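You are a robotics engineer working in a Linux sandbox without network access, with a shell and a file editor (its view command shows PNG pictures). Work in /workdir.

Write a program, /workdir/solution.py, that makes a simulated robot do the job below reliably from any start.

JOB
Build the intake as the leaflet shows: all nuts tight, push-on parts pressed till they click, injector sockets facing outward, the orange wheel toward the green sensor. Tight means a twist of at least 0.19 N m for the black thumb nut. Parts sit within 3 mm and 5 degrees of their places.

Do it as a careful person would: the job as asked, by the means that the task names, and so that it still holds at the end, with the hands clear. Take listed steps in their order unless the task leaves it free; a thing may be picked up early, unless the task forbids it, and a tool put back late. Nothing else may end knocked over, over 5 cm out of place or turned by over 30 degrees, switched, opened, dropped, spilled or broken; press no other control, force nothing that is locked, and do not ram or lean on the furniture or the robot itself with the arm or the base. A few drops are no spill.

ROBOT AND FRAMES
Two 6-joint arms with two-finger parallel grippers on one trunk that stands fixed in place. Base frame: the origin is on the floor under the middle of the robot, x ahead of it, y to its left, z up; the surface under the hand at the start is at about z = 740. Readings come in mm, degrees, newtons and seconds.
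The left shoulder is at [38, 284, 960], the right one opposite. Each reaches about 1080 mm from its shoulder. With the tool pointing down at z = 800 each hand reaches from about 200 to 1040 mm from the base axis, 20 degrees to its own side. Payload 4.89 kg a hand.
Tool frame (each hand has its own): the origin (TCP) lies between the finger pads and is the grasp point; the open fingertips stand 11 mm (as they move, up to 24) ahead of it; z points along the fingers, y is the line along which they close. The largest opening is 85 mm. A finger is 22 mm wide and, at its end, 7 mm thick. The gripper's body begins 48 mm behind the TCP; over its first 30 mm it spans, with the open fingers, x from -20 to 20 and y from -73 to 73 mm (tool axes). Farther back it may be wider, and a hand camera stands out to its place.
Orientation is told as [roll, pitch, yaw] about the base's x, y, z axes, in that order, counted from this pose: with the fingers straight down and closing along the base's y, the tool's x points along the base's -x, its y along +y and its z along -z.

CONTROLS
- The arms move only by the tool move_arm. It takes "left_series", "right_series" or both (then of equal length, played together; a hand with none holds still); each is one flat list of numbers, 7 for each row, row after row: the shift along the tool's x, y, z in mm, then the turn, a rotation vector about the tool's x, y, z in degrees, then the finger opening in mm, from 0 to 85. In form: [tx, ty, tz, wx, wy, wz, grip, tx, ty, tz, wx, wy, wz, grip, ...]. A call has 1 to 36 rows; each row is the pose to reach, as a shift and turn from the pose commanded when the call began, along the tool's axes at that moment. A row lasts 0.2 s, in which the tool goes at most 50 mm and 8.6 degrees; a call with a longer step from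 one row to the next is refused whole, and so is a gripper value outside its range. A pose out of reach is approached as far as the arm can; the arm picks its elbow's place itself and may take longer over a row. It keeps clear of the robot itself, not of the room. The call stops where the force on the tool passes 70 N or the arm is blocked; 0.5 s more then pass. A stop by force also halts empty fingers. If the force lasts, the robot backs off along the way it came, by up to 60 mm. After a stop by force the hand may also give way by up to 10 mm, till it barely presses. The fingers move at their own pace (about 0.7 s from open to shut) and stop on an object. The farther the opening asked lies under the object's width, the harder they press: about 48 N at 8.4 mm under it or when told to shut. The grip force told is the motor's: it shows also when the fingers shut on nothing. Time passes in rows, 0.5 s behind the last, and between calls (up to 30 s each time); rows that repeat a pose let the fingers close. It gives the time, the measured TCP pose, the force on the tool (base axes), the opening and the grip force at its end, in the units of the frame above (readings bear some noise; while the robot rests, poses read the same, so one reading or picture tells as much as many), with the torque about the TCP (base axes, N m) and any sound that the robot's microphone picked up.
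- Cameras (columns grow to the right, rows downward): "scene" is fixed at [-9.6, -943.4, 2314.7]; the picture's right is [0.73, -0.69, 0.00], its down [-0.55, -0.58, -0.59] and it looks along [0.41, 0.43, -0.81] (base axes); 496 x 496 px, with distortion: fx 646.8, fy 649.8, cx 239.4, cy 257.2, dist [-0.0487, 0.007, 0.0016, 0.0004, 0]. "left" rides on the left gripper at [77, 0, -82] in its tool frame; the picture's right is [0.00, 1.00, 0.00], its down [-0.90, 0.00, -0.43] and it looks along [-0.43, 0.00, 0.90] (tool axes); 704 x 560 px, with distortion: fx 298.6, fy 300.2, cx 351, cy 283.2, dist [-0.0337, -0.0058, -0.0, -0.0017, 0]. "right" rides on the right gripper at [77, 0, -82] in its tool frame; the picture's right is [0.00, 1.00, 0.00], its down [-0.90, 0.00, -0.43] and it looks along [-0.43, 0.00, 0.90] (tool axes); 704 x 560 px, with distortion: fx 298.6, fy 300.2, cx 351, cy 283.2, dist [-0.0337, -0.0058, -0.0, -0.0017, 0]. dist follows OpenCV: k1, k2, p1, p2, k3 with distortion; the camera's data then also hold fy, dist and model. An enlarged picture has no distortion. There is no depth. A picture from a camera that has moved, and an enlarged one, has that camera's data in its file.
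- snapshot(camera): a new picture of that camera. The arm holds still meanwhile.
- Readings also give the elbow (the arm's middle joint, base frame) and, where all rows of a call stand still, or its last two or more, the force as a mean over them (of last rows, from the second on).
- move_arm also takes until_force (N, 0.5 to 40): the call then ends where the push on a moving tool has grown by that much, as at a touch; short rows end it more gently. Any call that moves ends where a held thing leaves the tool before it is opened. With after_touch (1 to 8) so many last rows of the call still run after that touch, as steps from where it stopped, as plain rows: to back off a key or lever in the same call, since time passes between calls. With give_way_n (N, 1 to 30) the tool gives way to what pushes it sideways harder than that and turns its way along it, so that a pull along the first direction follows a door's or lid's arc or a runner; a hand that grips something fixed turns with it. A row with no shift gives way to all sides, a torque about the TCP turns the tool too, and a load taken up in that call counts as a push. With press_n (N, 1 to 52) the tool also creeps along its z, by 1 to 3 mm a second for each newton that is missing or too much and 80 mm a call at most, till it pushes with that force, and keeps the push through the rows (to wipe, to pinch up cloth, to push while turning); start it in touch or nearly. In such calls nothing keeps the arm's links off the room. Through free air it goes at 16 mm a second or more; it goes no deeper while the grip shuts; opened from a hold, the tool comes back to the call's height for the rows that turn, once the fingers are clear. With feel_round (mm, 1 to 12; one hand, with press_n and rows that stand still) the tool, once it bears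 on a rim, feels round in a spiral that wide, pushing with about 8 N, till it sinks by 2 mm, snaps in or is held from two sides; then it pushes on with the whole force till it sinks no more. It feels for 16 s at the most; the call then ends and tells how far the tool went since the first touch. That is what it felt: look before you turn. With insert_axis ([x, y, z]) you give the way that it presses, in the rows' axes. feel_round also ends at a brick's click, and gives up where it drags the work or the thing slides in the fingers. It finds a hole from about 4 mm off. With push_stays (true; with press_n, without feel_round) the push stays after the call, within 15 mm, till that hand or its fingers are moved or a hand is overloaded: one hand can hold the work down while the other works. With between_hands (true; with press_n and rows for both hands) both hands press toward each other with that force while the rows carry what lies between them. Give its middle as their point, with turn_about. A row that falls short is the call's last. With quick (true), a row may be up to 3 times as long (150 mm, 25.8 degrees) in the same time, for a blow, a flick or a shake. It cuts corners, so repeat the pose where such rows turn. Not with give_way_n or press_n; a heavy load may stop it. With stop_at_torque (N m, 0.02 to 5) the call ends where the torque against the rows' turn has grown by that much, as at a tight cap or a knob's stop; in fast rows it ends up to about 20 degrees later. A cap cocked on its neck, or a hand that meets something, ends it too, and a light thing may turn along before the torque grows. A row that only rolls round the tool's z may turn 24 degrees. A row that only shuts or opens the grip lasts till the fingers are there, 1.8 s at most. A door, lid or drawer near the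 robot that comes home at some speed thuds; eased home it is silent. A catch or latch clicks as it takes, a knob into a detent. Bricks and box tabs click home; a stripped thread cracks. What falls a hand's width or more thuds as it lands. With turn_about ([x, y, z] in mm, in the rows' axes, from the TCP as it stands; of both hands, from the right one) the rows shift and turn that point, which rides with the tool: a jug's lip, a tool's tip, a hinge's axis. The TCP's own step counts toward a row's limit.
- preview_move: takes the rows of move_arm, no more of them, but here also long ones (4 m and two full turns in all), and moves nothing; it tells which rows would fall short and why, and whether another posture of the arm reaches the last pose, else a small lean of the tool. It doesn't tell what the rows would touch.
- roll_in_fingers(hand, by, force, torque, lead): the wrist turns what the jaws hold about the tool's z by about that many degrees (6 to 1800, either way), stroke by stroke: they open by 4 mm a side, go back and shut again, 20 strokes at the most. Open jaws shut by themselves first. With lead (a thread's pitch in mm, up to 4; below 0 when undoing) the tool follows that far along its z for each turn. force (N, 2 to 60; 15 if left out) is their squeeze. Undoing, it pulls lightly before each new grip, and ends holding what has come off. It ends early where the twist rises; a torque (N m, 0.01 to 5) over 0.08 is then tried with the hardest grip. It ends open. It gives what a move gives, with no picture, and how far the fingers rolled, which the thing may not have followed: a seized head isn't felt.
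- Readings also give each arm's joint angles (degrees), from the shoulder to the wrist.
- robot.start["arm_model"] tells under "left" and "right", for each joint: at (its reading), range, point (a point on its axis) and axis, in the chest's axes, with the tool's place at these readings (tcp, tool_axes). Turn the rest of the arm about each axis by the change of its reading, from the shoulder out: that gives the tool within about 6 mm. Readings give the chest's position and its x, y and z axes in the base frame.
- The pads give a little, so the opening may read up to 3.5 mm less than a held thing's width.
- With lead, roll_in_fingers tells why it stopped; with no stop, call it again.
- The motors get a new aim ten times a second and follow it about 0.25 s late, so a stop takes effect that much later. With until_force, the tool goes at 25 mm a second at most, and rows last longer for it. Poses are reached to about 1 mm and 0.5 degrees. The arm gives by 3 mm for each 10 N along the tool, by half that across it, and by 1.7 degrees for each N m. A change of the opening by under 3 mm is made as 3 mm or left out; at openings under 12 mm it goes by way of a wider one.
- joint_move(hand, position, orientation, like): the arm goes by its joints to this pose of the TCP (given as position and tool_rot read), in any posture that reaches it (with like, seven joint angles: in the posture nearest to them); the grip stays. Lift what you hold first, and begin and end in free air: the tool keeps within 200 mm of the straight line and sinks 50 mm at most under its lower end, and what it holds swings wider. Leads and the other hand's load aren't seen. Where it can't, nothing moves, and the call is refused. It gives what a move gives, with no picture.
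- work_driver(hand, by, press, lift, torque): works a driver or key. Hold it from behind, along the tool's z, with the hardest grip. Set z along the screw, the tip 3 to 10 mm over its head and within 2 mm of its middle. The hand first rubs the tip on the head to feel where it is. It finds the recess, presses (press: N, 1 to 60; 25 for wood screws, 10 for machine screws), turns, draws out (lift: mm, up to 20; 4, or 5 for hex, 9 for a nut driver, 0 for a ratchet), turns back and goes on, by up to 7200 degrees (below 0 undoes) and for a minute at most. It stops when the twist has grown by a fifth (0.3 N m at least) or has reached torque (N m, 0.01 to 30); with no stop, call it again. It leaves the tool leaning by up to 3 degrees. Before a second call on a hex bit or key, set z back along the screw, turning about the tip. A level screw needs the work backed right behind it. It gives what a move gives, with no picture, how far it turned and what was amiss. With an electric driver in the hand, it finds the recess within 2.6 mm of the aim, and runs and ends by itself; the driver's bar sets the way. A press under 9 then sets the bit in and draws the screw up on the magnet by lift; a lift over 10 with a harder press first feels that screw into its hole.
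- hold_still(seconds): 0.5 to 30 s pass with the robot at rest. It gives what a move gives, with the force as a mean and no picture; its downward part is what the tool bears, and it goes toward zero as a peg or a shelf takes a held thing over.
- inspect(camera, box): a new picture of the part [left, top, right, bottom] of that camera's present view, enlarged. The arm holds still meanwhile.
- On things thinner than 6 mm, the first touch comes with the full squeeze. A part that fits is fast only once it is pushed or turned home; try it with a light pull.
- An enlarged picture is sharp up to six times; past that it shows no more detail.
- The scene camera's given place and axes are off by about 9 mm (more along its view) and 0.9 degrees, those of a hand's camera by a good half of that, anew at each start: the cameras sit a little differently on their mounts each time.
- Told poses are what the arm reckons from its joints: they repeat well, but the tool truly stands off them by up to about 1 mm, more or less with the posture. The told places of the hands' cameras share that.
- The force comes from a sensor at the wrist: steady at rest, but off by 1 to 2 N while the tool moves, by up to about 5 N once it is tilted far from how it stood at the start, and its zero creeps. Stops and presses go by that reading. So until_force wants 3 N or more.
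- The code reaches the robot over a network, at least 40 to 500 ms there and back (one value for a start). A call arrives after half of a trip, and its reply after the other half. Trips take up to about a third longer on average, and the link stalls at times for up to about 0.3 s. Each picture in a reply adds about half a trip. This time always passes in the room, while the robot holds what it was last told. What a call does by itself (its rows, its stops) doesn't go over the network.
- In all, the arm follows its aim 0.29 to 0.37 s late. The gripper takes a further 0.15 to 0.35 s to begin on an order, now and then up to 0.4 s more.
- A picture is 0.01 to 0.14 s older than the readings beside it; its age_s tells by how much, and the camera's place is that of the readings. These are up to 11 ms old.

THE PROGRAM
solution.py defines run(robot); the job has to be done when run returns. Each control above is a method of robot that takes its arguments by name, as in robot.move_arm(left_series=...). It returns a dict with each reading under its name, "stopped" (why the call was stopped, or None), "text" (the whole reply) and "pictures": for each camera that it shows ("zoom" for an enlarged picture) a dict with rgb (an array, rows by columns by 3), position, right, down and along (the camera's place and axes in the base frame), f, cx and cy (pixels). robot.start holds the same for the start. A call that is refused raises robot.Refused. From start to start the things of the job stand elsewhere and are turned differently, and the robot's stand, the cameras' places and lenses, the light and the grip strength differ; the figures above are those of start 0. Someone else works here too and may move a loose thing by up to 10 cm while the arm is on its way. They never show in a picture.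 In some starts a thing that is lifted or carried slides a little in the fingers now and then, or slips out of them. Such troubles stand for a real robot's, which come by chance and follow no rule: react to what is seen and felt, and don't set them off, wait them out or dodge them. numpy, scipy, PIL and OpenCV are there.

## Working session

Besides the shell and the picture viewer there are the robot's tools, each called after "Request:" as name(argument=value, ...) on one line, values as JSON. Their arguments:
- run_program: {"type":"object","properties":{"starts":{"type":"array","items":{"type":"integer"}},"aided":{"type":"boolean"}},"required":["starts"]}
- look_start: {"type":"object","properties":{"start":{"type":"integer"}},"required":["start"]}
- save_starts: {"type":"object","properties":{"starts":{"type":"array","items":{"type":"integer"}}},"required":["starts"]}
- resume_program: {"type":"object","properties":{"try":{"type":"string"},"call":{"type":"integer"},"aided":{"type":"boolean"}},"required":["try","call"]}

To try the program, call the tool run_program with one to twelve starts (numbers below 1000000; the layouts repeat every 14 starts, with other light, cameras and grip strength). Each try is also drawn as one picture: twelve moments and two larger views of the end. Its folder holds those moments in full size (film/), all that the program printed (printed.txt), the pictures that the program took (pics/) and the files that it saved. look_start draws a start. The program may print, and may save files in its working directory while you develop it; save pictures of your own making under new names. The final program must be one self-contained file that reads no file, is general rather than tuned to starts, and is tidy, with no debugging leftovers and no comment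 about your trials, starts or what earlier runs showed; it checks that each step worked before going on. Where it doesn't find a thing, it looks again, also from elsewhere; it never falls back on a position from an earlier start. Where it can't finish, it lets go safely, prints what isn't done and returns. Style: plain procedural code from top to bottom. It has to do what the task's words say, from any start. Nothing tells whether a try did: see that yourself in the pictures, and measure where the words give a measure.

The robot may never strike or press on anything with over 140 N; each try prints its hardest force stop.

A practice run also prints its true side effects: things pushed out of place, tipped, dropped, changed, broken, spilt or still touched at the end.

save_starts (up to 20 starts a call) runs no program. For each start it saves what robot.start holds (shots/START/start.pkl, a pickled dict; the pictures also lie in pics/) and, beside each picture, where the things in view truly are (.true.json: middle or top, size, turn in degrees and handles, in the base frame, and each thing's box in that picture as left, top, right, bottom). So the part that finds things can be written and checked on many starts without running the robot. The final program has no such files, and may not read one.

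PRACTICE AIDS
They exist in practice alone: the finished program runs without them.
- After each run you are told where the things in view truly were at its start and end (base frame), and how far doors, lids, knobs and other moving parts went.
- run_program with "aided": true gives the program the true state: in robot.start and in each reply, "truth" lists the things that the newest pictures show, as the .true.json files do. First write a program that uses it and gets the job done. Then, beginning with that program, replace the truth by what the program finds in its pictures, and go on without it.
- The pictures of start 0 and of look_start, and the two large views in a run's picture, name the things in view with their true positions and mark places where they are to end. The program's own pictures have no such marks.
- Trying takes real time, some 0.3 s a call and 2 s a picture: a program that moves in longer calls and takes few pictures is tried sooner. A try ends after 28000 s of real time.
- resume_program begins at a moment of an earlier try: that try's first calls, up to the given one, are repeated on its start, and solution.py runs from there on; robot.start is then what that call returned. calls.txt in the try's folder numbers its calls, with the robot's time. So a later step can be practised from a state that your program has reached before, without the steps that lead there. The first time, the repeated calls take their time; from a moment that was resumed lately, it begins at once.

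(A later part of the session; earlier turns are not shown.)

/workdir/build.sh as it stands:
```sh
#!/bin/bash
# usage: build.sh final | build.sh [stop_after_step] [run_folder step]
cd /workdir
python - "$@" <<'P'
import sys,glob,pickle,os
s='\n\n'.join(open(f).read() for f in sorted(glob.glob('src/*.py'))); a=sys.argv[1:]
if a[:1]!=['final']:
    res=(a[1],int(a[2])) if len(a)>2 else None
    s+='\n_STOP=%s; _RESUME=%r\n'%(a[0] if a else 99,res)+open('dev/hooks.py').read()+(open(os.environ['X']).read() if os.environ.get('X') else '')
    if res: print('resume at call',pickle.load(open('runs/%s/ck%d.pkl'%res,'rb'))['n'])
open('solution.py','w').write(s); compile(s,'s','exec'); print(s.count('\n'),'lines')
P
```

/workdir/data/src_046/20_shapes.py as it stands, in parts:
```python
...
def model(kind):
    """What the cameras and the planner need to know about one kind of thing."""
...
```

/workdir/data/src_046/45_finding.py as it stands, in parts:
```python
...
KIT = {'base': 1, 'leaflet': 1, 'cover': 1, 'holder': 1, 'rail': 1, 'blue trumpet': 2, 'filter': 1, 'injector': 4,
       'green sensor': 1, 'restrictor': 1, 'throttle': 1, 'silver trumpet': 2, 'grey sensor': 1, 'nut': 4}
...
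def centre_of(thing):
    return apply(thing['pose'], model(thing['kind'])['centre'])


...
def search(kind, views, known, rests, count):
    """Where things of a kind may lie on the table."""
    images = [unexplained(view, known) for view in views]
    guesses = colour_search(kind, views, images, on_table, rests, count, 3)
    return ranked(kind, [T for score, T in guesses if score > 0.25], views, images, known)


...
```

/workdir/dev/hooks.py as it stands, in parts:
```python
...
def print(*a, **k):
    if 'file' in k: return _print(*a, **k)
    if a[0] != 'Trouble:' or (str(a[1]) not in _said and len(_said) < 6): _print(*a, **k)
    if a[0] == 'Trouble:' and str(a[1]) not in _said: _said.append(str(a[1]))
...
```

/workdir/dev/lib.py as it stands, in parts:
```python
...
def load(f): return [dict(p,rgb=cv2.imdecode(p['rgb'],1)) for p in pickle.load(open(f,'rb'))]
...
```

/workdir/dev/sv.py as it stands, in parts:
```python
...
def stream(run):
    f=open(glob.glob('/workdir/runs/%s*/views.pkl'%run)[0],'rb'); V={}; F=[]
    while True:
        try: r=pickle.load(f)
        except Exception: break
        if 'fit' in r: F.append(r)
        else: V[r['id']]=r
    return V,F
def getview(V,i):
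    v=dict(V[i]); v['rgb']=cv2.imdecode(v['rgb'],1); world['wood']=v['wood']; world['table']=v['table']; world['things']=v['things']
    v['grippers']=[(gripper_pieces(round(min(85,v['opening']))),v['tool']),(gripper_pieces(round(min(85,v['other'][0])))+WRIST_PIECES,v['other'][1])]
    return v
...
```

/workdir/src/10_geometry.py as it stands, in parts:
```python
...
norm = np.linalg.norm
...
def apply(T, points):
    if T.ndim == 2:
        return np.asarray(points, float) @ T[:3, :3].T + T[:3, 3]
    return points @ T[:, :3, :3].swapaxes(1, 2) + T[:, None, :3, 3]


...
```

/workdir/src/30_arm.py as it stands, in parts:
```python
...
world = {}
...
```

```bash
cd /workdir && cat src/40_vision.py
```

```text
# ---------------------------------------------------------------- vision

CAMERA = pose([76.7, 0, -82], rot(-25.55 * Y) @ rot(90 * Z))

# Each shade as log(red / green), log(blue / green) and log(brightness), all against the table's wood.
SHADES = {
    'wood': (0, 0, 0), 'shadow': (0.02, -0.03, -0.45), 'dark': (-0.07, 0.19, -1.15), 'slate': (-0.1, 0.22, -0.5),
    'steel': (-0.09, 0.19, -0.1), 'white': (-0.07, 0.16, 0.3), 'red': (0.95, 0.1, -0.3), 'maroon': (0.9, 0.2, -1),
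    'blue': (-0.45, 0.72, -0.3), 'green': (-0.65, -0.3, -0.45), 'yellow': (0.13, -0.8, 0), 'orange': (0.5, -0.7, -0.25),
    'brass': (0.02, -0.36, -0.4), 'felt': (-0.36, -0.03, -0.2), 'chrome': (-0.1, 0.22, -0.5),
    'mirror': (-0.09, 0.19, -0.1),
}
SHADE_POINTS = np.array(list(SHADES.values()), np.float32) * np.float32([1, 1, 0.3])
UNSEEN = len(SHADES)
AGREEMENT = 2 * np.exp(-((SHADE_POINTS[:, None] - SHADE_POINTS) ** 2).sum(2) / 0.1) - 1
AGREEMENT[:, :2] = -1, -0.7
AGREEMENT[-2:, :2] = (-0.6, 0.4), (0, 0.3)
# The shades that a piece of each shade may show; the dull slate never shines like steel.
EXPLAINS = np.pad(AGREEMENT > 0.3, (0, 1))
EXPLAINS[list(SHADES).index('slate'), :UNSEEN] &= SHADE_POINTS[:, 2] < -0.1
# After the shades come UNSEEN, and the shades once more for pixels that a known thing accounts for.
AGREEMENT = np.c_[AGREEMENT, np.zeros(UNSEEN), np.minimum(AGREEMENT, 0.2)]
BARE = np.r_[1, 1, np.full(UNSEEN - 2, -1), 0, np.ones(UNSEEN)]


def told_camera(picture):
    axes = np.column_stack([picture[k] for k in ('right', 'down', 'along')])
    return pose(picture['position'], Rotation.from_matrix(axes).as_matrix())


def make_view(picture, hand):
    """A picture without distortion, with the poses of its camera and of the tool."""
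    rgb, f, centre = picture['rgb'], picture['f'], np.array([picture['cx'], picture['cy']])
    if picture.get('dist') is not None:
        given, wanted = (np.array([[f, 0, centre[0]], [0, fy, centre[1]], [0, 0, 1]]) for fy in (picture['fy'], f))
        rgb = cv2.undistort(rgb, given, np.array(picture['dist'], float), None, wanted)
    tool = told_camera(picture) @ inv(hand['told mount'])
    return dict(rgb=rgb, f=f, centre=centre, camera=tool @ hand['mount'], tool=tool, grippers=[])


def project(view, points):
    local = (points - view['camera'][:3, 3]) @ view['camera'][:3, :3]
    return local[..., :2] * (view['f'] / np.maximum(local[..., 2:], 1)) + view['centre']


def inside(view, pixels, margin=0):
    return ((pixels >= margin) & (pixels < np.subtract(view['rgb'].shape[1::-1], margin))).all(-1)


def lookup(view, image, points):
    """The values of an image with an UNSEEN border at the pixels of the points."""
    pixels = project(view, points) + 0.5
    rows, columns = (np.clip(pixels[..., 1 - k], 0, image.shape[k] - 1).astype(int) for k in (0, 1))
    return image[rows, columns]


def blot_out(view, image, solids, T, margin, shade=UNSEEN):
    """Paint over what the solids cover, as far as they lie in front of the camera."""
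    for piece in solids:
        points = apply(T, np.vstack(piece['rings']))
        depth = (points - view['camera'][:3, 3]) @ view['camera'][:3, 2] - 10
        front = depth > 0
        if front.any():
            share = depth[front, None] / (depth[front, None] - depth[~front])
            cuts = points[front, None] + share[..., None] * (points[~front] - points[front, None])
            hull = cv2.convexHull(project(view, np.vstack([points[front], *cuts])).round().astype(np.int32))
            cv2.fillConvexPoly(image, hull, shade)
            cv2.polylines(image, [hull], True, shade, 2 * margin + 1)


def shades(view):
    """The shade of each pixel; UNSEEN at the border and on the grippers."""
    if 'shades' not in view:
        logs = np.log(cv2.blur(view['rgb'], (3, 3)).astype(np.float32) + 2)
        r, g, b = logs[::4, ::4].reshape(-1, 3).T
        wooden = (abs(r - g - 0.19) < 0.15) & (abs(g - b - 0.38) < 0.17) & (g > 4.2)
        if wooden.mean() > 0.03:
            world['wood'] = np.median(np.c_[r, g, b][wooden], axis=0)
        r, g, b = cv2.split(logs - world['wood'])
        features = np.dstack([r - g, b - g, 0.3 * np.maximum(np.maximum(r, g), b)])
        image = (features @ SHADE_POINTS.T - (SHADE_POINTS ** 2).sum(1) / 2).argmax(2).astype(np.uint8)
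        image[:2] = image[-2:] = image[:, :2] = image[:, -2:] = UNSEEN
        for solids, T in view['grippers']:
            blot_out(view, image, solids, T, 3)
        view['shades'] = image
    return view['shades']


def unexplained(view, known):
    """The shades of a view without the things that are known."""
    image = shades(view).copy()
    for thing in known:
        blot_out(view, image, model(thing['kind'])['solids'], thing['pose'], 1)
    return image


def discounted(view, known):
    """The shades of a view, marked in the background and where the topmost large or small known piece accounts for them."""
    seen = shades(view)
    large, small, table = np.full((3, *seen.shape), UNSEEN, np.uint8)
    blot_out(view, table, block('wood', *world['table'].T, (-1, 0)), pose(TABLE * Z), 0, 0)
    pieces = [(piece, thing) for thing in known for piece in model(thing['kind'])['solids']]
    for piece, thing in sorted(pieces, key=lambda item: apply(item[1]['pose'], item[0]['centre'])[2]):
        if thing['kind'] == 'leaflet':
            blot_out(view, table, [piece], thing['pose'], 1)
        else:
            layer = large if piece['radius'] > 60 else small
            blot_out(view, layer, [piece], thing['pose'], 1, list(SHADES).index(piece['colour']))
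    background = (np.min([large, small, table], axis=0) == UNSEEN) & (seen != UNSEEN)
    return np.where(background | EXPLAINS[large, seen] | EXPLAINS[small, seen], seen + UNSEEN + 1, seen)


def colour_scores(kind, poses, views, images):
    """For each pose, how well the thing's colours and the bare table around it match: -1 to 1."""
    m = model(kind)
    centres = (poses @ np.r_[m['centre'], 1])[:, :3]
    sums = np.zeros((4, len(poses)))
    for view, image in zip(views, images):
        shown = np.flatnonzero(inside(view, project(view, centres), -40))
        for i in np.array_split(shown, 1 + len(shown) // 1000):
            way = view['camera'][:3, 3] - centres[i]
            near = np.minimum(1.5, 350 / norm(way, axis=1)) ** 2
            way = np.einsum('nij,ni->nj', poses[i, :3, :3], unit(way))
            shade = lookup(view, image, apply(poses[i], m['spots']))
            facing = np.maximum(way @ m['normals'].T, 0)
            weight = facing * (shade != UNSEEN) * (near / facing.sum(1))[:, None]
            sums[:2, i] += (weight * AGREEMENT[m['colours'], shade]).sum(1), weight.sum(1)
            shade = lookup(view, image, apply(poses[i], m['halo']))
            weight = (abs(way @ m['outward'].T) < 0.3) * (shade != UNSEEN) * near[:, None] / 21
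            sums[2:, i] += (weight * BARE[shade]).sum(1), weight.sum(1)
    seen = sums[1] / (sums[1] + 0.2)
    return seen * (0.7 * sums[0] / (sums[1] + 1e-6) + 0.3 * sums[2] / (sums[3] + 0.1))


def same_pose(kind, A, B, mm, degrees):
    centre = np.r_[model(kind)['centre'], 1]
    turned = angle(A[..., :3, 2], B[..., :3, 2])
    if kind not in ROUND:
        spun = angle(A[..., :3, 0], B[..., :3, 0])
        turned = np.maximum(turned, np.minimum(spun, 180 - spun) if kind in ('grey sensor', 'holder') else spun)
    return (norm((A - B) @ centre, axis=-1) < mm) & (turned < degrees)


def places_on_table(step):
    (x0, y0), (x1, y1) = world['table']
    return np.stack(np.meshgrid(np.arange(x0, x1, step), np.arange(y0, y1, step), TABLE), -1).reshape(-1, 3)


def colour_search(kind, views, images, allowed, rests, count, per_place):
    """The best-matching different poses of a thing at rest on the table, with their scores."""
    m = model(kind)
    step = 2.5 + m['radius'] / 20
    main = list(SHADES).index('yellow') if kind == 'injector' else np.bincount(m['colours']).argmax()
    places = places_on_table(step)
    places = places[allowed(places)]
    probes = places + apply(rests[0], m['centre'])
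    votes, voters = np.zeros((2, len(places)))
    for view, image in zip(views, images):
        mask = cv2.morphologyEx((AGREEMENT[main][image] > 0.3).astype(np.uint8), cv2.MORPH_OPEN, np.ones((3, 3)))
        width = int(view['f'] / 350 * (4 + (25 if 'trumpet' in kind else m['radius'] / 5)))
        seen = lookup(view, image, probes) != UNSEEN
        votes += seen * lookup(view, cv2.dilate(mask, np.ones((width, width))), probes)
        voters += seen
    places = places[(votes > 0.5 * voters) | (voters < (kind == 'leaflet'))]
    symmetric = [kind in ROUND and abs(rest[2, 2]) > 0.99 for rest in rests]
    turned = np.concatenate([pairs(spins(360 if s else 12 if step > 5 else 20), r) for r, s in zip(rests, symmetric)])
    poses = pairs(pose(places), turned[turned[:, 0, 0] > 0.85] if kind == 'leaflet' else turned)
    scores = colour_scores(kind, poses, views, images)
    found, random = [], np.random.default_rng(0)
    while len(poses) and len(found) < count:
        T = poses[scores.argmax()]
        crowded = sum(same_pose(kind, earlier, T, m['radius'], 181) for _, earlier in found) + 1 >= per_place
        kept = ~same_pose(kind, poses, T, *((m['radius'], 181) if crowded else (2.5 * step, 45)))
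        poses, scores = poses[kept], scores[kept]
        for scale in (1, 0.6, 0.3):
            jitter = np.r_[[[0, 0, 0]], random.uniform(-scale, scale, (60, 3))]
            centre = apply(T, m['centre'])
            tried = pose(centre + jitter * [step, step, 0], rot(12 * jitter[:, 2:] * Z)) @ pose(-centre) @ T
            tried_scores = colour_scores(kind, tried, views, images)
            T = tried[tried_scores.argmax()]
        found.append((tried_scores.max(), T))
    return found


def visible_edges(m, T, view, known):
    """The edge samples of a model that a view shows."""
    eye, edges = view['camera'][:3, 3], m['edges']
    way = apply(inv(T), eye) - edges[:, 0]
    a, b, bend = ((u * v).sum(1) for u, v in ((way, edges[:, 2]), (way, edges[:, 3]), (edges[:, 2], edges[:, 3])))
    edges = edges[(a * b < 0) | ((a > 0) & (b > 0) & ((bend < 0.8) | (bend > 0.99999)))]
    edges = edges[inside(view, project(view, apply(T, edges[:, 0])), 8)]
    edges = edges[::1 + len(edges) // 900]
    for solids, at in [(m['solids'], T)] + view['grippers'] + [(model(t['kind'])['solids'], t['pose']) for t in known]:
        edges = edges[~hidden(solids, apply(inv(at) @ T, edges[:, 0]), apply(inv(at), eye))]
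    return edges


def tone(view):
    if 'tone' not in view:
        view['tone'] = cv2.GaussianBlur(np.sqrt(view['rgb'].astype(np.float32)), (0, 0), 0.8)
    return view['tone']


def edge_scores(edges, poses, view, tolerance):
    """For each pose, how well the edges lie on edges of the picture that run the same way."""
    u, v = (cv2.Sobel(tone(view), -1, k, 1 - k, scale=1 / 8) for k in (1, 0))
    u, v = (cv2.transform(product, np.ones((1, 3))) for product in (u * u - v * v, 2 * u * v))
    size = cv2.magnitude(u, v) + 1e-6
    size /= np.minimum(np.sqrt(size) / 0.4, 1)
    blur = 0.5 + tolerance * view['f'] / norm(apply(poses[0], edges[0, 0]) - view['camera'][:3, 3])
    field = cv2.GaussianBlur(cv2.merge([u / size, v / size]), (0, 0), blur).view(np.complex64)[..., 0]
    scores = []
    for batch in np.array_split(poses, 1 + len(poses) // 1000):
        points = apply(batch, edges[:, 0])
        way = (project(view, apply(batch, edges[:, 0] + 0.1 * edges[:, 1])) - project(view, points)) @ [1, 1j]
        scores.append(-(lookup(view, field, points) * way.conj() / way).real.mean(1))
    return np.concatenate(scores)


def edge_offsets(view, points, directions, reach):
    """The direction across each edge, how far along it the picture has an edge, and how clearly."""
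    rays = points - view['camera'][:3, 3]
    across = unit(np.cross(directions, rays))
    pixels = project(view, points)
    normal = (project(view, points + 0.1 * across) - pixels) * 10
    scale = norm(normal, axis=1)
    normal /= scale[:, None]
    half = max(3.0, reach * np.median(scale))
    stride = max(0.5, half / 20)
    s = np.arange(-half - 2 * stride, half + 2.1 * stride, stride)
    line = pixels[:, None] + s[:, None] * normal[:, None]
    profile = sum(cv2.remap(tone(view), (line + k * normal[:, None, ::-1] * [1, -1]).astype(np.float32), None,
                            cv2.INTER_LINEAR, borderMode=cv2.BORDER_REPLICATE) for k in (-2, 0, 2)) / 3
    slope = norm(profile[:, 2:] - profile[:, :-2], axis=2) / max(1, stride)
    before, middle, after, s = slope[:, :-2], slope[:, 1:-1], slope[:, 2:], s[2:-2]
    merit = (middle > before) * (middle >= after) * np.minimum(middle, 0.5) * np.exp(-1.5 * (s / half) ** 2)
    best = np.arange(len(points)), merit.argmax(1)
    peak = (before - after)[best] / np.minimum((before - 2 * middle + after)[best], -1e-6) / 2
    offset = s[best[1]] + stride * np.clip(peak, -1, 1)
    return across, offset / scale, np.clip(middle[best] / 0.4, 0, 1) * (merit[best] > 0.08), scale


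def descend(m, T, expected, give, axes, views, edges, reaches):
    """Move a pose onto the edges in the views, held near the expected one; gives it and its quality."""
    frame = np.kron(np.eye(2), axes)
    stiffness = frame @ np.diag(np.asarray(give, float) ** -2) @ frame.T
    count = max(40, sum(len(e) for e in edges))
    for reach in reaches:
        centre = apply(T, m['centre'])
        drift = np.r_[centre - apply(expected, m['centre']), rotvec(T[:3, :3] @ expected[:3, :3].T)]
        normal, right, quality = stiffness.copy(), -stiffness @ drift, 0
        for view, samples in zip(views, edges):
            if len(samples):
                points = apply(T, samples[:, 0])
                across, offset, strength, scale = edge_offsets(view, points, samples[:, 1] @ T[:3, :3].T, reach)
                rows = np.c_[across, np.radians(np.cross(points - centre, across))]
                weight = 700 / count * strength / (1 + (offset / np.maximum(0.4 * reach, 0.6 / scale)) ** 2)
                normal += rows.T @ (rows * weight[:, None])
                right += rows.T @ (offset * weight)
                quality += (strength * np.exp(-(offset / np.maximum(0.35, 0.9 / scale)) ** 2)).sum() / count
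        step = np.linalg.solve(normal, right)
        T = pose(centre + step[:3], rot(step[3:])) @ pose(-centre) @ T
    return T, quality


def fit_edges(m, expected, views, give, known=(), axes=np.eye(3), count=0, tolerance=0.5):
    """The pose that fits the edges best, and the share of edges that it matches.

    `give` tells how far the thing may have shifted and turned, along and about `axes`. Besides the
    expected pose, `count` poses within twice that range are tried; one has to be right to the `tolerance`.
    """
    edges = [visible_edges(m, expected, view, known) for view in views]
    starts = [expected]
    if count:
        moves = np.random.default_rng(0).uniform(-2, 2, (count, 6)) * give @ np.kron(np.eye(2), axes.T)
        centre = apply(expected, m['centre'])
        poses = pose(centre + moves[:, :3], rot(moves[:, 3:])) @ pose(-centre) @ expected
        scores = np.zeros(count)
        for view, samples in zip(views, edges):
            if len(samples) > 10:
                scores += len(samples) * edge_scores(samples[::1 + len(samples) // 120], poses, view, tolerance)
        starts += list(poses[np.argsort(-scores)[:6]])
    few = [e[::1 + len(e) // 250] for e in edges]
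    rough = [descend(m, T, expected, give, axes, views, few, np.geomspace(4 * tolerance, 0.8, 4)) for T in starts]
    T = max(rough, key=lambda fit: fit[1])[0]
    edges = [visible_edges(m, T, view, known) for view in views]
    return descend(m, T, expected, give, axes, views, edges, (1, 0.7, 0.6, 0.5))


def fit_spin(m, T, view, known):
    """Turn a part about its axis till its socket or wheel lies on the edges in the view, and fit it anew."""
    mark = dict(m, edges=edge_samples(m['solids'][-1:], 0.5), centre=m['solids'][-1]['centre'] * Z)
    T = fit_edges(mark, T, [view], (0.15, 0.15, 0.15, 0.05, 0.05, 8), known, T[:3, :3], 200, 0.4)[0]
    return fit_edges(m, T, [view], (0.2, 0.2, 0.2, 0.1, 0.1, 1.5), known, T[:3, :3])


def fit_likely(kind, expected, view, narrow, wide, known=(), axes=np.eye(3), **changes):
    """Fit a part that is likely close to the expected pose; a pose farther off has to match clearly better."""
    m, spin = dict(model(kind), **changes), 7 if kind in MARKED else 0.4
    close, far = (fit_edges(m, expected, [view], (*give, spin), known, axes, count)
                  for give, count in ((narrow, 1500), (wide, 12000)))
    T, quality = far if far[1] > close[1] + 0.1 else close
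    return fit_spin(m, T, view, known) if kind in MARKED else (T, quality)


def camera_mount(view, opening, give, count):
    """Where the camera truly sits on its hand, from a picture of the finger pads."""
    pads, eye = pad_pieces(opening), view['camera']
    m = dict(solids=pads, edges=edge_samples([p for p in pads if p['radius'] > 15], 0.5), centre=CAMERA[:3, 3])
    T, quality = fit_edges(m, view['tool'], [view], (give, give, 1.8 * give, 0.25, 0.25, 0.25), (), eye[:3, :3], count)
    return inv(T) @ eye, quality
```

```bash
cd /workdir && cat dev/lib.py | head -80; ls runs/047_start96/pics/*.png | head -30 | xargs -n1 basename | tr '\n' ' '; nproc; cat dev/t_survey.py | head -60
```

```text
import glob,pickle,time,sys
for f in sorted(glob.glob('/workdir/src/*.py')): exec(compile(open(f).read(),f,'exec'))
np.set_printoptions(precision=2,suppress=True,linewidth=170)
REF={**pickle.load(open('/workdir/data/ref_a.pkl','rb')),**pickle.load(open('/workdir/data/ref_b.pkl','rb'))}
def load(f): return [dict(p,rgb=cv2.imdecode(p['rgb'],1)) for p in pickle.load(open(f,'rb'))]
def sheet(ims,n,f='/workdir/v/a.png'):
    h=max(i.shape[0] for i in ims); w=max(i.shape[1] for i in ims)
    ims=[np.pad(i,((0,h-i.shape[0]),(0,w-i.shape[1]),(0,0))) for i in ims]; ims+=[ims[0]*0]*(-len(ims)%n)
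    cv2.imwrite(f,np.vstack([np.hstack(ims[k:k+n]) for k in range(0,len(ims),n)]))
def bright(rgb,g=.7): return np.ascontiguousarray((255*(rgb[...,::-1]/255.)**g).astype('u1'))
def draw(im,view,m,T,col=(0,255,0),known=(),r=12):
    e=visible_edges(m,T,view,known)
    for u,v in project(view,apply(T,e[:,0])): cv2.circle(im,(int(u*16),int(v*16)),r,col,-1,cv2.LINE_AA,4)
import json
world={}
MOUNTS=pickle.load(open('/workdir/data/mounts.pkl','rb'))
NAMES={'red fuel rail':'rail','carbon plenum cover':'cover','short silver trumpet':'silver trumpet','long blue trumpet':'blue trumpet','fuel injector':'injector','black thumb nut':'nut','grey pressure sensor':'grey sensor','green temperature sensor':'green sensor'}
def truth(n):
    out=[]
    for c in ('scene','left','right'):
        for t in json.load(open(f'/workdir/shots/{n}/pics/000_{c}.true.json'))['things']:
            if not any(norm(np.subtract(t['centre'],o['centre']))<2 for o in out): out.append(t)
    return out
def survey_views(n,tags=('survey',),low=False):
    V=[]
    for p in load(f'/workdir/data/s{n}.pkl'):
        if p['tag'] in tags and (low or p['position'][2]>1050):
            h=p['hand']; v=make_view(p,{'mount':MOUNTS[n,h],'told mount':CAMERA}); v['grippers']=[(gripper_pieces(85),v['tool'])]; V.append(v)
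    return V
PAL=np.array([(120,190,230),(60,100,130),(0,0,0),(90,80,80),(170,160,160),(255,255,255),(0,0,255),(30,0,110),(255,60,0),(0,160,0),(0,255,255),(0,130,255),(0,150,150),(120,200,120),(90,80,80),(255,0,255)],'u1')
def overlay(v,known,scale=1):
    im=bright(v['rgb'],.8)
    if scale!=1: im=cv2.resize(im,None,fx=scale,fy=scale,interpolation=cv2.INTER_CUBIC); v=dict(v,f=v['f']*scale,centre=(v['centre']+.5)*scale-.5,rgb=im)
    for t in known: draw(im,v,model(t['kind']),t['pose'],known=[k for k in known if k is not t],r=10)
    return im
def crop(v,P,rad,px=280):
    c=project(v,np.array(P,float)); r=rad*v['f']/((P-v['camera'][:3,3])@v['camera'][:3,2]); s=px/2/r
    M=np.array([[s,0,px/2-s*c[0]],[0,s,px/2-s*c[1]]]); w=dict(v,rgb=cv2.warpAffine(v['rgb'],M,(px,px),flags=cv2.INTER_CUBIC),f=v['f']*s,centre=M@np.r_[v['centre'],1]); w.pop('tone',0)
    w['shades']=cv2.warpAffine(shades(v),M,(px,px),flags=cv2.INTER_NEAREST); return w
000_left.png 000_right.png 000_scene.png 002_zoom.png 005_zoom.png 007_zoom.png 010_zoom.png 014_left.png 016_left.png 019_left.png 021_left.png 025_right.png 028_right.png 030_right.png 033_right.png 038_left.png 043_right.png 045_right.png 051_left.png 052_zoom.png 054_zoom.png 061_zoom.png 066_zoom.png 077_zoom.png 078_right.png 081_zoom.png 082_right.png 095_zoom.png 101_left.png 103_zoom.png 2
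# t_survey.py run... : replays the survey on recorded views; prints weakest merits
exec(open('/workdir/dev/sv.py').read().split("if __name__")[0])
_s=search
def run_one(run,show=False):
    global overview,views_of,check_doubtful,look_for,search
    V,F=stream(run); ids=[i for i in sorted(V) if V[i]['stack']==['survey']]; vs=[getview(V,i) for i in ids]
    world.update({'things':[],'lost':{},'searches in vain':{}}); overview=lambda: vs[:8]; views_of=lambda *a: vs[8:]; check_doubtful=look_for=lambda *a: None
    merits={}
    def search(kind,*a):
        r=_s(kind,*a); merits.update({id(mm[2]):mm[:2] for mm in r}); keep.append(r); return r
    keep=[]; t0=time.process_time(); survey()
    low=sorted((merits[id(t['pose'])],t['kind']) for t in world['things'] if id(t['pose']) in merits)[:5]
    l=thing_of('leaflet')
    print(run[4:],'missing',[k for k in KIT if missing(k)],' '.join('%s %.2f/%.2f'%(k,*q) for q,k in low),'| leaflet',(l['pose']-thing_of('base')['pose'])[:2,3].round() if l else None,'%.0f'%heading(l['pose'][:3,0]),'%.0fs'%(time.process_time()-t0),flush=True)
    return vs
if __name__=='__main__':
    for r in sys.argv[1:]: run_one(r)
```

```bash
cd /workdir && for r in runs/04[2-6]_start*; do [ -f $r/log.txt ] && grep -H "not where it seemed\|hardest\|passed 70\|force on the tool" $r/log.txt | head -4; done | cut -c1-220 | head -50
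```

```text
runs/043_start83/log.txt: 842 2548.6  TROUBLE the silver trumpet is not where it seemed to be
runs/043_start83/log.txt:1020 3113.3  TROUBLE the silver trumpet is not where it seemed to be
runs/044_start83/log.txt: 608 1856.7  TROUBLE the silver trumpet is not where it seemed to be
runs/045_start70/log.txt: 802 2476.1    REPLY move_arm {'stopped': 'stopped in row 3 (right hand): the force on the tool passed its limit at 77 N (the readings are from after the stop); the commanded pose is now the meas
runs/045_start70/log.txt: 802 2476.1    TROUBLE the right arm did not get through: stopped in row 3 (right hand): the force on the tool passed its limit at 77 N (the readings are from after the stop); the commanded pose 
runs/045_start70/log.txt:2347 6733.6  TROUBLE the filter is not where it seemed to be
```

```bash
cd /workdir && ./build.sh
```

```text
2298 lines
```

Request:
run_program(starts=[96])

```text
start 96: the program ran to its end; ended at 2031 s after 651 calls; force stops 0; side effects: none; picture: runs/048_start96/film.png
truly, at the start (base frame, mm): red fuel rail middle [745.0, 148.0, 754.0], turned 5.0 degrees; carbon plenum cover middle [546.0, -70.0, 769.0], turned -90.0 degrees; short silver trumpet middle [872.0, -316.0, 758.0], turned -88.0 degrees; long blue trumpet middle [832.0, -109.0, 767.0], turned -161.0 degrees; long blue trumpet middle [719.0, -411.0, 767.0], turned 174.0 degrees; short silver trumpet middle [662.0, -487.0, 758.0], turned 120.0 degrees; fuel injector middle [463.0, 152.0, 748.0], turned 52.0 degrees; fuel injector middle [539.0, 176.0, 748.0], turned 167.0 degrees; fuel injector middle [666.0, 424.0, 748.0], turned -142.0 degrees; fuel injector middle [540.0, 295.0, 748.0], turned -138.0 degrees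; black thumb nut middle [542.0, 238.0, 747.0], turned -51.0 degrees; black thumb nut middle [769.0, 359.0, 747.0], turned -57.0 degrees; black thumb nut middle [822.0, -16.0, 747.0], turned 103.0 degrees; black thumb nut middle [534.0, 389.0, 747.0], turned 157.0 degrees; grey pressure sensor middle [492.0, -315.0, 750.0], turned -23.0 degrees; green temperature sensor middle [803.0, -495.0, 749.0], turned 98.0 degrees
truly, at the end (base frame, mm): red fuel rail middle [666.0, -78.0, 813.0], turned -90.0 degrees; carbon plenum cover middle [758.0, -70.0, 831.0], turned -90.0 degrees; fuel injector middle [675.0, -38.0, 782.0], turned -89.0 degrees; fuel injector middle [675.0, -102.0, 782.0], turned -90.0 degrees; fuel injector middle [675.0, -166.0, 782.0], turned -90.0 degrees; fuel injector middle [675.0, 26.0, 782.0], turned -90.0 degrees; black thumb nut middle [652.0, -134.0, 834.0], turned -3.0 degrees; black thumb nut middle [742.0, 98.0, 813.0], turned 22.0 degrees; black thumb nut middle [742.0, -238.0, 813.0], turned -170.0 degrees; black thumb nut middle [652.0, -6.0, 834.0], turned -134.0 degrees; grey pressure sensor middle [758.0, 12.0, 860.0], turned 90.0 degrees; green temperature sensor middle [758.0, -152.0, 860.0], turned -34.0 degrees; white restrictor middle [758.0, -70.0, 881.0], turned -154.0 degrees; throttle body middle [758.0, -75.0, 920.0], turned -89.0 degrees; red air filter middle [758.0, -70.0, 955.0], turned 71.0 degrees
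Trouble: the injector slipped out
The intake is built.
```

```bash
cd /workdir && ./build.sh final && md5sum solution.py && sed -n 1,45p runs/048_start96/log.txt | cut -c1-230; grep -n "STEP\|TROUBLE\|SLIP" runs/048_start96/log.txt | cut -c1-200 | head -40
```

```text
2174 lines
4ee19d025ea93f21872d08bd484c52fe  solution.py
   0    0.0  calibrate left
   2    2.5   fit pads v [2] q0.85 [ 2.7 -2.2  7.4] [-0.  -0.  -0.1]
   4    6.8   fit pads v [4] q0.82 [0.  0.  0.2] [ 0.1 -0.1 -0.1]
   4    6.8  calibrate right
   6   10.3   fit pads v [6] q0.85 [-2.   0.3  0.1] [-0.1 -0.  -0. ]
   8   14.1   fit pads v [8] q0.85 [-0.2  0.   0.3] [-0.  -0.1  0. ]
   8   14.1  survey
  26   50.0   search base [22, 24, 26] 5 1.19(0.46)@723,-70,786/0 0.82(0.27)@722,-6,786/0 0.81(0.22)@722,-70,786/0 0.54(0.18)@1076,41,786/0 0.47(0.16)@1088,63,786/0
  26   50.0   search leaflet [22, 24, 26] 5 1.21(0.47)@997,-38,872/0 0.89(0.26)@1001,-86,872/0 0.87(0.24)@1032,-60,872/0 0.45(0.05)@1135,514,872/0 0.42(0.05)@1120,520,872/0
  26   50.0   search cover [22, 24, 26] 3 1.16(0.52)@546,-71,769/0 0.75(0.37)@546,-71,769/0 0.55(0.23)@546,-89,769/0
  26   50.0   search holder [22, 24, 26] 5 1.41(0.67)@717,274,747/0 1.05(0.50)@730,274,747/0 0.98(0.46)@700,274,747/0 0.41(0.17)@1152,234,747/0 0.25(0.15)@1137,238,747/0
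  26   50.0   search rail [22, 24, 26] 3 1.29(0.57)@745,147,754/0 0.86(0.40)@727,174,754/0 0.69(0.39)@726,145,754/0
  34   86.0   search blue trumpet [29, 32, 34] 6 1.26(0.60)@831,-109,767/0 1.23(0.60)@831,-109,767/0 1.23(0.59)@831,-109,767/0 1.19(0.45)@720,-411,767/0 1.19(0.45)@720,-411,767/0
  34   86.0   search filter [29, 32, 34] 2 0.97(0.62)@583,-594,767/0 0.92(0.59)@583,-594,767/0
  34   86.0   search injector [29, 32, 34] 11 0.91(0.52)@538,175,748/91 0.78(0.44)@539,293,749/91 0.72(0.41)@665,424,750/97 0.71(0.46)@664,424,750/86 0.66(0.36)@470,145,749/93
  34   86.0   search green sensor [29, 32, 34] 3 1.19(0.68)@804,-495,749/94 1.19(0.67)@804,-495,749/94 1.19(0.67)@804,-495,749/94
  34   86.0   search restrictor [29, 32, 34] 5 1.30(0.58)@525,-465,764/91 0.90(0.35)@525,-465,766/88 0.55(0.10)@1152,304,764/93 0.53(0.10)@1154,295,764/92 0.42(0.11)@1139,297,764/92
  34   86.0   search throttle [29, 32, 34] 3 1.07(0.53)@603,-326,758/0 0.95(0.48)@604,-323,758/0 0.90(0.46)@606,-329,758/0
  34   86.0   search silver trumpet [29, 32, 34] 8 1.21(0.51)@871,-316,758/0 1.20(0.50)@871,-316,758/0 1.20(0.50)@871,-316,758/0 1.10(0.52)@663,-488,758/0 0.58(0.18)@1124,189,758/0
  34   86.0   search grey sensor [29, 32, 34] 5 1.04(0.58)@493,-316,750/92 0.94(0.47)@812,-22,750/89 0.76(0.30)@824,-17,754/90 0.63(0.27)@493,-311,754/90 0.57(0.35)@820,-11,750/89
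  34   86.0   search nut [29, 32, 34] 14 1.36(0.52)@822,-17,748/0 1.36(0.51)@822,-17,748/0 1.36(0.52)@822,-17,748/0 1.33(0.51)@822,-17,748/0 1.32(0.52)@822,-17,748/0
  34   86.0  === STEP 0 injector cpu 46
  34   86.0  route_for injector[538. 175. 748.] arr
  34   86.0   -> leg[left w17 (6, 4, 0) last=True H cost3.7]
  34   86.0  route_for injector[539. 293. 749.] arr
  34   86.0   -> leg[left w17 (6, 4, 0) last=True H cost3.5]
  34   86.0  route_for injector[665. 424. 750.] arr
  34   86.0   -> leg[left w17 (6, 4, 0) last=True H cost3.7]
  34   86.0  route_for injector[470. 145. 749.] arr
  34   86.0   -> leg[left w17 (6, 4, 0) last=True H cost3.5]
  35  119.6  examine injector[539. 293. 749.] leg[left w17 (6, 4, 0) last=True H cost3.5]
  39  128.1   search injector [39] 7 1.44(0.81)@540,295,748/89 1.44(0.82)@540,295,748/90 1.44(0.82)@540,295,748/90 1.36(0.80)@540,295,748/89 0.90(0.37)@535,300,748/92
  39  128.1   fit injector v [39] q0.82 [ 0. -0. -0.] [-0.1  0.  -0. ]
  39  128.1   fit injector v [39] q0.82 [ 0. -0. -0.] [-0.1  0.1  0. ]
  39  128.1   -> True
  39  128.1  route_for injector[540. 295. 748.] arr
  39  128.1   -> leg[left w17 (6, 4, 0) last=True H cost3.4]
  39  128.1  come_over injector[540. 295. 748.] leg[left w17 (6, 4, 0) last=True H cost3.4]
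  41  133.5   fit injector v [41] q0.82 [-0.2  0.1 -0. ] [-0.  0.  0.]
  41  133.5  pick_up injector[540. 295. 748.] leg[left w17 (6, 4, 0) last=True H cost3.4]
  41  133.5   grasp left injector[540. 295. 748.] [554.8 285.6 767.2]l1 17.00
  43  139.1    grip 0 -> 16.8 force 49.8
  44  141.0  hand_over left leg[right w17 None last=None cost2.0]
  45  145.9   look_at_held left
  46  145.9    fit injector v [46] q0.84 [-0.4  0.1  0.4] [ 0.  -0.2 -0.4]
22:  34   86.0  === STEP 0 injector cpu 46
74:  72  200.7  === STEP 1 injector cpu 53
118: 110  289.2  === STEP 2 injector cpu 58
136: 120  316.8   SLIP left at [540.  158.2 791.9] rel base [-218.   227.9   52.1] pick ('injector', [540.0, 158.0, 767.0], 309.1) w 0.0 38.2 None ['pick_up']
137: 120  316.8   TROUBLE the injector slipped out
139: 121  319.4  === STEP 2 injector cpu 62
190: 167  419.1  === STEP 3 injector cpu 68
230: 206  505.1  === STEP 4 rail cpu 72
282: 238  579.8  === STEP 5 nut cpu 77
329: 263  782.0  === STEP 6 nut cpu 83
374: 287  979.2  === STEP 7 silver trumpet cpu 88
403: 312 1032.8  === STEP 8 blue trumpet cpu 92
432: 334 1075.5  === STEP 9 blue trumpet cpu 94
459: 355 1111.5  === STEP 10 silver trumpet cpu 97
486: 376 1150.2  === STEP 11 cover cpu 99
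530: 407 1220.0  === STEP 12 nut cpu 104
573: 432 1421.8  === STEP 13 nut cpu 108
632: 475 1663.4  === STEP 14 grey sensor cpu 116
677: 516 1747.2  === STEP 15 green sensor cpu 122
722: 556 1829.5  === STEP 16 restrictor cpu 128
767: 598 1920.0  === STEP 17 throttle cpu 137
799: 627 1977.5  === STEP 18 filter cpu 142
```

```bash
cd /workdir && cat > dev/t_mix.py <<'P'
exec(open('/workdir/dev/sv.py').read().split("if __name__")[0])
import os
cv2.setNumThreads(1)
for run in sys.argv[1:]:
    try:
        V,F=stream(run+'/..' if False else run); c=pickle.load(open('/workdir/runs/%s/ck0.pkl'%run,'rb'))
    except Exception as e: print(run,'skip',e); continue
    ids=[i for i in sorted(V) if V[i]['stack']==['survey']]
    if not ids: continue
    vs=[getview(V,i) for i in ids]; world['table']=c['table']
    two=('nut','grey sensor'); world['things']=known=[t for t in c['things'] if t['kind'] not in two]
    real=[t for t in c['things'] if t['kind'] in two]
    out=[]
    for kind,rests in (('grey sensor',slice(2)),('nut',slice(1))):
        best={}
        for merit,q,T in search(kind,vs,known,model(kind)['rests'][rests],3*KIT[kind]+2):
            p=apply(T,model(kind)['centre']); d=[norm((p-centre_of(t))[:2]) for t in real]; k=int(np.argmin(d))
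            key=(real[k]['kind'][0]+str(k)) if d[k]<22 else 'x'
            best[key]=max(best.get(key,0),merit)
        out.append(kind[0].upper()+': '+' '.join('%s=%.2f'%kv for kv in best.items()))
    print(run,' | '.join(out),flush=True)
P
sed -i 's#runs/%s\*/views.pkl#runs/%s*/views.pkl#' dev/sv.py
R=$(ls -d runs/04[0-68]_start* | xargs -n1 basename); echo $R | wc -w
A=$(echo $R | tr ' ' '\n' | awk 'NR%2==0'); B=$(echo $R | tr ' ' '\n' | awk 'NR%2==1')
(OMP_NUM_THREADS=1 timeout 550 python dev/t_mix.py $A > /tmp/mixA.txt 2>&1 &) ; OMP_NUM_THREADS=1 timeout 550 python dev/t_mix.py $B > /tmp/mixB.txt 2>&1; sleep 15; cat /tmp/mixA.txt /tmp/mixB.txt | sort | cut -c1-170
```

```text
20
040_start78 skip [Errno 2] No such file or directory: '/workdir/runs/040_start78/ck0.pkl'
041_start78 skip [Errno 2] No such file or directory: '/workdir/runs/041_start78/ck0.pkl'
042_start78 skip [Errno 2] No such file or directory: '/workdir/runs/042_start78/ck0.pkl'
043_start83 skip [Errno 2] No such file or directory: '/workdir/runs/043_start83/ck0.pkl'
044_start83 skip [Errno 2] No such file or directory: '/workdir/runs/044_start83/ck0.pkl'
045_start70 G: g0=1.22 x=0.63 | N: n1=1.16 n2=1.15 n3=1.14 n4=1.13 x=0.73
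045_start75 G: g0=1.12 n2=0.89 | N: n1=1.45 n2=1.36 n3=1.23 n4=1.17
046_start84 G: g0=1.09 x=0.00 | N: n1=1.41 n2=1.33 n3=1.25 n4=1.12 x=0.74
046_start85 G: g0=1.04 x=0.32 | N: n1=1.40 n2=1.36 n3=1.23 n4=1.15 x=0.74
046_start86 G: g0=1.12 x=0.64 | N: n2=1.34 n1=1.30 n3=1.09 n4=1.03 x=0.74
046_start87 G: g0=1.28 x=0.21 | N: n1=1.47 n2=1.37 n3=1.31 n4=1.16 x=0.34
046_start88 G: g0=1.12 x=0.29 | N: n1=1.37 n2=1.28 n3=1.23 n4=1.18 x=0.64 g0=0.59
046_start89 G: g0=1.18 n3=0.82 | N: n1=1.39 n3=1.21 n2=1.21 n4=1.07
046_start90 G: g0=0.86 x=0.40 | N: n1=1.18 n2=1.17 n3=1.10 n4=0.96 x=0.48
046_start91 G: g0=1.09 n1=0.64 n2=0.49 | N: n1=1.27 n2=1.24 n3=1.23 n4=1.19 x=0.51
046_start92 G: g0=1.16 x=0.61 | N: n1=1.32 n2=1.28 n3=1.23 n4=1.18 x=0.73
046_start93 G: g0=1.18 n4=0.63 n1=0.54 | N: n1=1.41 n3=1.21 n2=1.20 n4=1.20 x=0.44
046_start94 G: g0=0.92 x=0.26 | N: n1=1.34 n3=1.25 n2=1.22 n4=1.20 x=0.62
046_start95 G: g0=1.32 x=0.75 | N: n1=1.39 n2=1.27 n4=1.25 n3=1.24 x=0.79
048_start96 G: g0=1.03 n1=0.76 | N: n1=1.36 n2=1.20 n3=1.17 n4=1.15 x=0.78
```

```bash
cd /workdir && for r in runs/0[3-4]*_start*; do [ -f $r/log.txt ] || continue; a=$(grep -c " look_for " $r/log.txt); b=$(grep -c " check_doubtful " $r/log.txt); c=$(grep -c " search_perched " $r/log.txt); d=$(grep -c "not where it seemed" $r/log.txt); s=$(grep -c " SLIP " $r/log.txt); [ $a -gt 0 ] && echo "$(basename $r) slips=$s look_for=$a doubtful=$b perched=$c notwhere=$d"; done | head -80; echo; cat dev/x10.py; echo ----; cat dev/x9.py; cat dev/step.sh
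```

```text
030_start58 slips=1 look_for=6 doubtful=4 perched=18 notwhere=5
032_start54 slips=1 look_for=2 doubtful=1 perched=9 notwhere=0
033_start64 slips=1 look_for=1 doubtful=0 perched=0 notwhere=0
033_start69 slips=5 look_for=6 doubtful=2 perched=9 notwhere=0
033_start70 slips=3 look_for=4 doubtful=0 perched=0 notwhere=1
033_start72 slips=1 look_for=1 doubtful=0 perched=0 notwhere=0
033_start73 slips=2 look_for=2 doubtful=0 perched=0 notwhere=0
037_start75 slips=2 look_for=2 doubtful=0 perched=1 notwhere=0
037_start77 slips=0 look_for=1 doubtful=2 perched=3 notwhere=0
037_start79 slips=2 look_for=2 doubtful=1 perched=15 notwhere=0
037_start80 slips=2 look_for=3 doubtful=1 perched=0 notwhere=0
037_start83 slips=1 look_for=2 doubtful=2 perched=11 notwhere=0
038_start83 slips=1 look_for=5 doubtful=5 perched=39 notwhere=0
039_start83 slips=0 look_for=3 doubtful=3 perched=11 notwhere=0
040_start78 slips=1 look_for=7 doubtful=6 perched=36 notwhere=0
041_start78 slips=0 look_for=1 doubtful=1 perched=38 notwhere=0
042_start78 slips=0 look_for=1 doubtful=1 perched=14 notwhere=0
043_start83 slips=0 look_for=6 doubtful=5 perched=50 notwhere=2
044_start83 slips=0 look_for=4 doubtful=4 perched=35 notwhere=1
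045_start70 slips=7 look_for=25 doubtful=15 perched=128 notwhere=1
045_start75 slips=2 look_for=20 doubtful=13 perched=95 notwhere=0
046_start84 slips=1 look_for=1 doubtful=1 perched=2 notwhere=0
046_start86 slips=1 look_for=1 doubtful=0 perched=0 notwhere=0
046_start89 slips=1 look_for=1 doubtful=1 perched=1 notwhere=0
046_start91 slips=0 look_for=3 doubtful=2 perched=2 notwhere=0
046_start92 slips=3 look_for=3 doubtful=0 perched=2 notwhere=0
046_start94 slips=0 look_for=1 doubtful=1 perched=1 notwhere=0
048_start96 slips=1 look_for=1 doubtful=0 perched=0 notwhere=0

# experiment: let each part fall once near its seat, as a real slip on the way in would
_LIMIT = 7000
_rng = np.random.default_rng(); _ins = insert; _dropped = {}
def insert(hand, support, place, gap):
    b = thing_of('base')['pose'][:3, 3]; thing = hand['held']; kind = thing['kind']; step = steps_left()[0]
    if _dropped.get(step, 0) < _DROPS.get(kind, 0):
        H = widened(height_map(others()), 12); seat = support['pose'] @ place
        pts = np.vstack([hand_points(60), apply(hand['hold'], model(kind)['skin'][::10])])
        for _ in range(60):
            T = seat @ inv(hand['hold']); T = between(T, hand['aim'], _rng.uniform(0, 0.2)); T = shifted(T, _rng.normal(0, 12, 3)) @ turn(_rng.normal(0, 4, 3))
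            P = apply(T, pts); T = shifted(T, ((np.maximum(height_at(H, P), TABLE + 10) - P[:, 2]).max() + _rng.uniform(0, 20)) * Z)
            rows = on_table(T[:3, 3], 90) and stance_cost(hand, T) < 9 and plan_way(hand, T)
            if rows:
                _dropped[step] = _dropped.get(step, 0) + 1; glide(hand, rows); _log('DROP', kind, (T @ hand['hold'])[:3, 3] - b)
                set_grip(hand, hand['width'] + 20)
                raise Trouble('not lost?')
    return _ins(hand, support, place, gap)
_keep2 = keep_trying
def keep_trying(action, *a):
    ok = _keep2(action, *a)
    if not ok and action is do_next_step and steps_left()[0][0] != 'cover':
        STEPS.remove(steps_left()[0]); return True
    return ok
_DROPS = {'injector': 0, 'nut': 1, 'silver trumpet': 2, 'blue trumpet': 1, 'grey sensor': 2, 'green sensor': 1, 'restrictor': 1, 'throttle': 2, 'filter': 1}
----

# experiment: let the big parts fall on or beside the base several times
_LIMIT = 4600
_rng = np.random.default_rng(); _ins = insert; _drops = [0]
def insert(hand, support, place, gap):
    b = thing_of('base')['pose'][:3, 3]; thing = hand['held']; kind = thing['kind']
    if _drops[0] < 5 and kind in ('cover', 'rail'):
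        H = widened(height_map(others()), 12); seat = support['pose'] @ place
        pts = np.vstack([hand_points(60), apply(hand['hold'], model(kind)['skin'][::10])])
        for _ in range(60):
            share = _rng.choice([0, 0, 0.25, 0.5])
            T = seat @ inv(hand['hold']); T = between(T, hand['aim'], share); T = shifted(T, _rng.normal(0, 15, 3)) @ turn(_rng.normal(0, 3, 3))
            P = apply(T, pts); T = shifted(T, ((np.maximum(height_at(H, P), TABLE + 10) - P[:, 2]).max() + _rng.uniform(3, 30)) * Z)
            rows = on_table(T[:3, 3], 90) and stance_cost(hand, T) < 9 and plan_way(hand, T)
            if rows:
                _drops[0] += 1; glide(hand, rows); _log('DROP', kind, (T @ hand['hold'])[:3, 3] - b)
                set_grip(hand, hand['width'] + 20)
                raise Trouble('not lost?')
    return _ins(hand, support, place, gap)
#!/bin/bash
# step.sh run step [maxlines]
awk -v s="=== STEP $2 " 'index($0,"=== STEP")>0{p=index($0,s)>0} p' /workdir/runs/$1*/log.txt | grep -v "find_again\|-> [0-9.]*$\|look_at_held" | sed 's/  */ /g; s/ arr$//' | cut -c1-${4:-170} | head -${3:-60}
```

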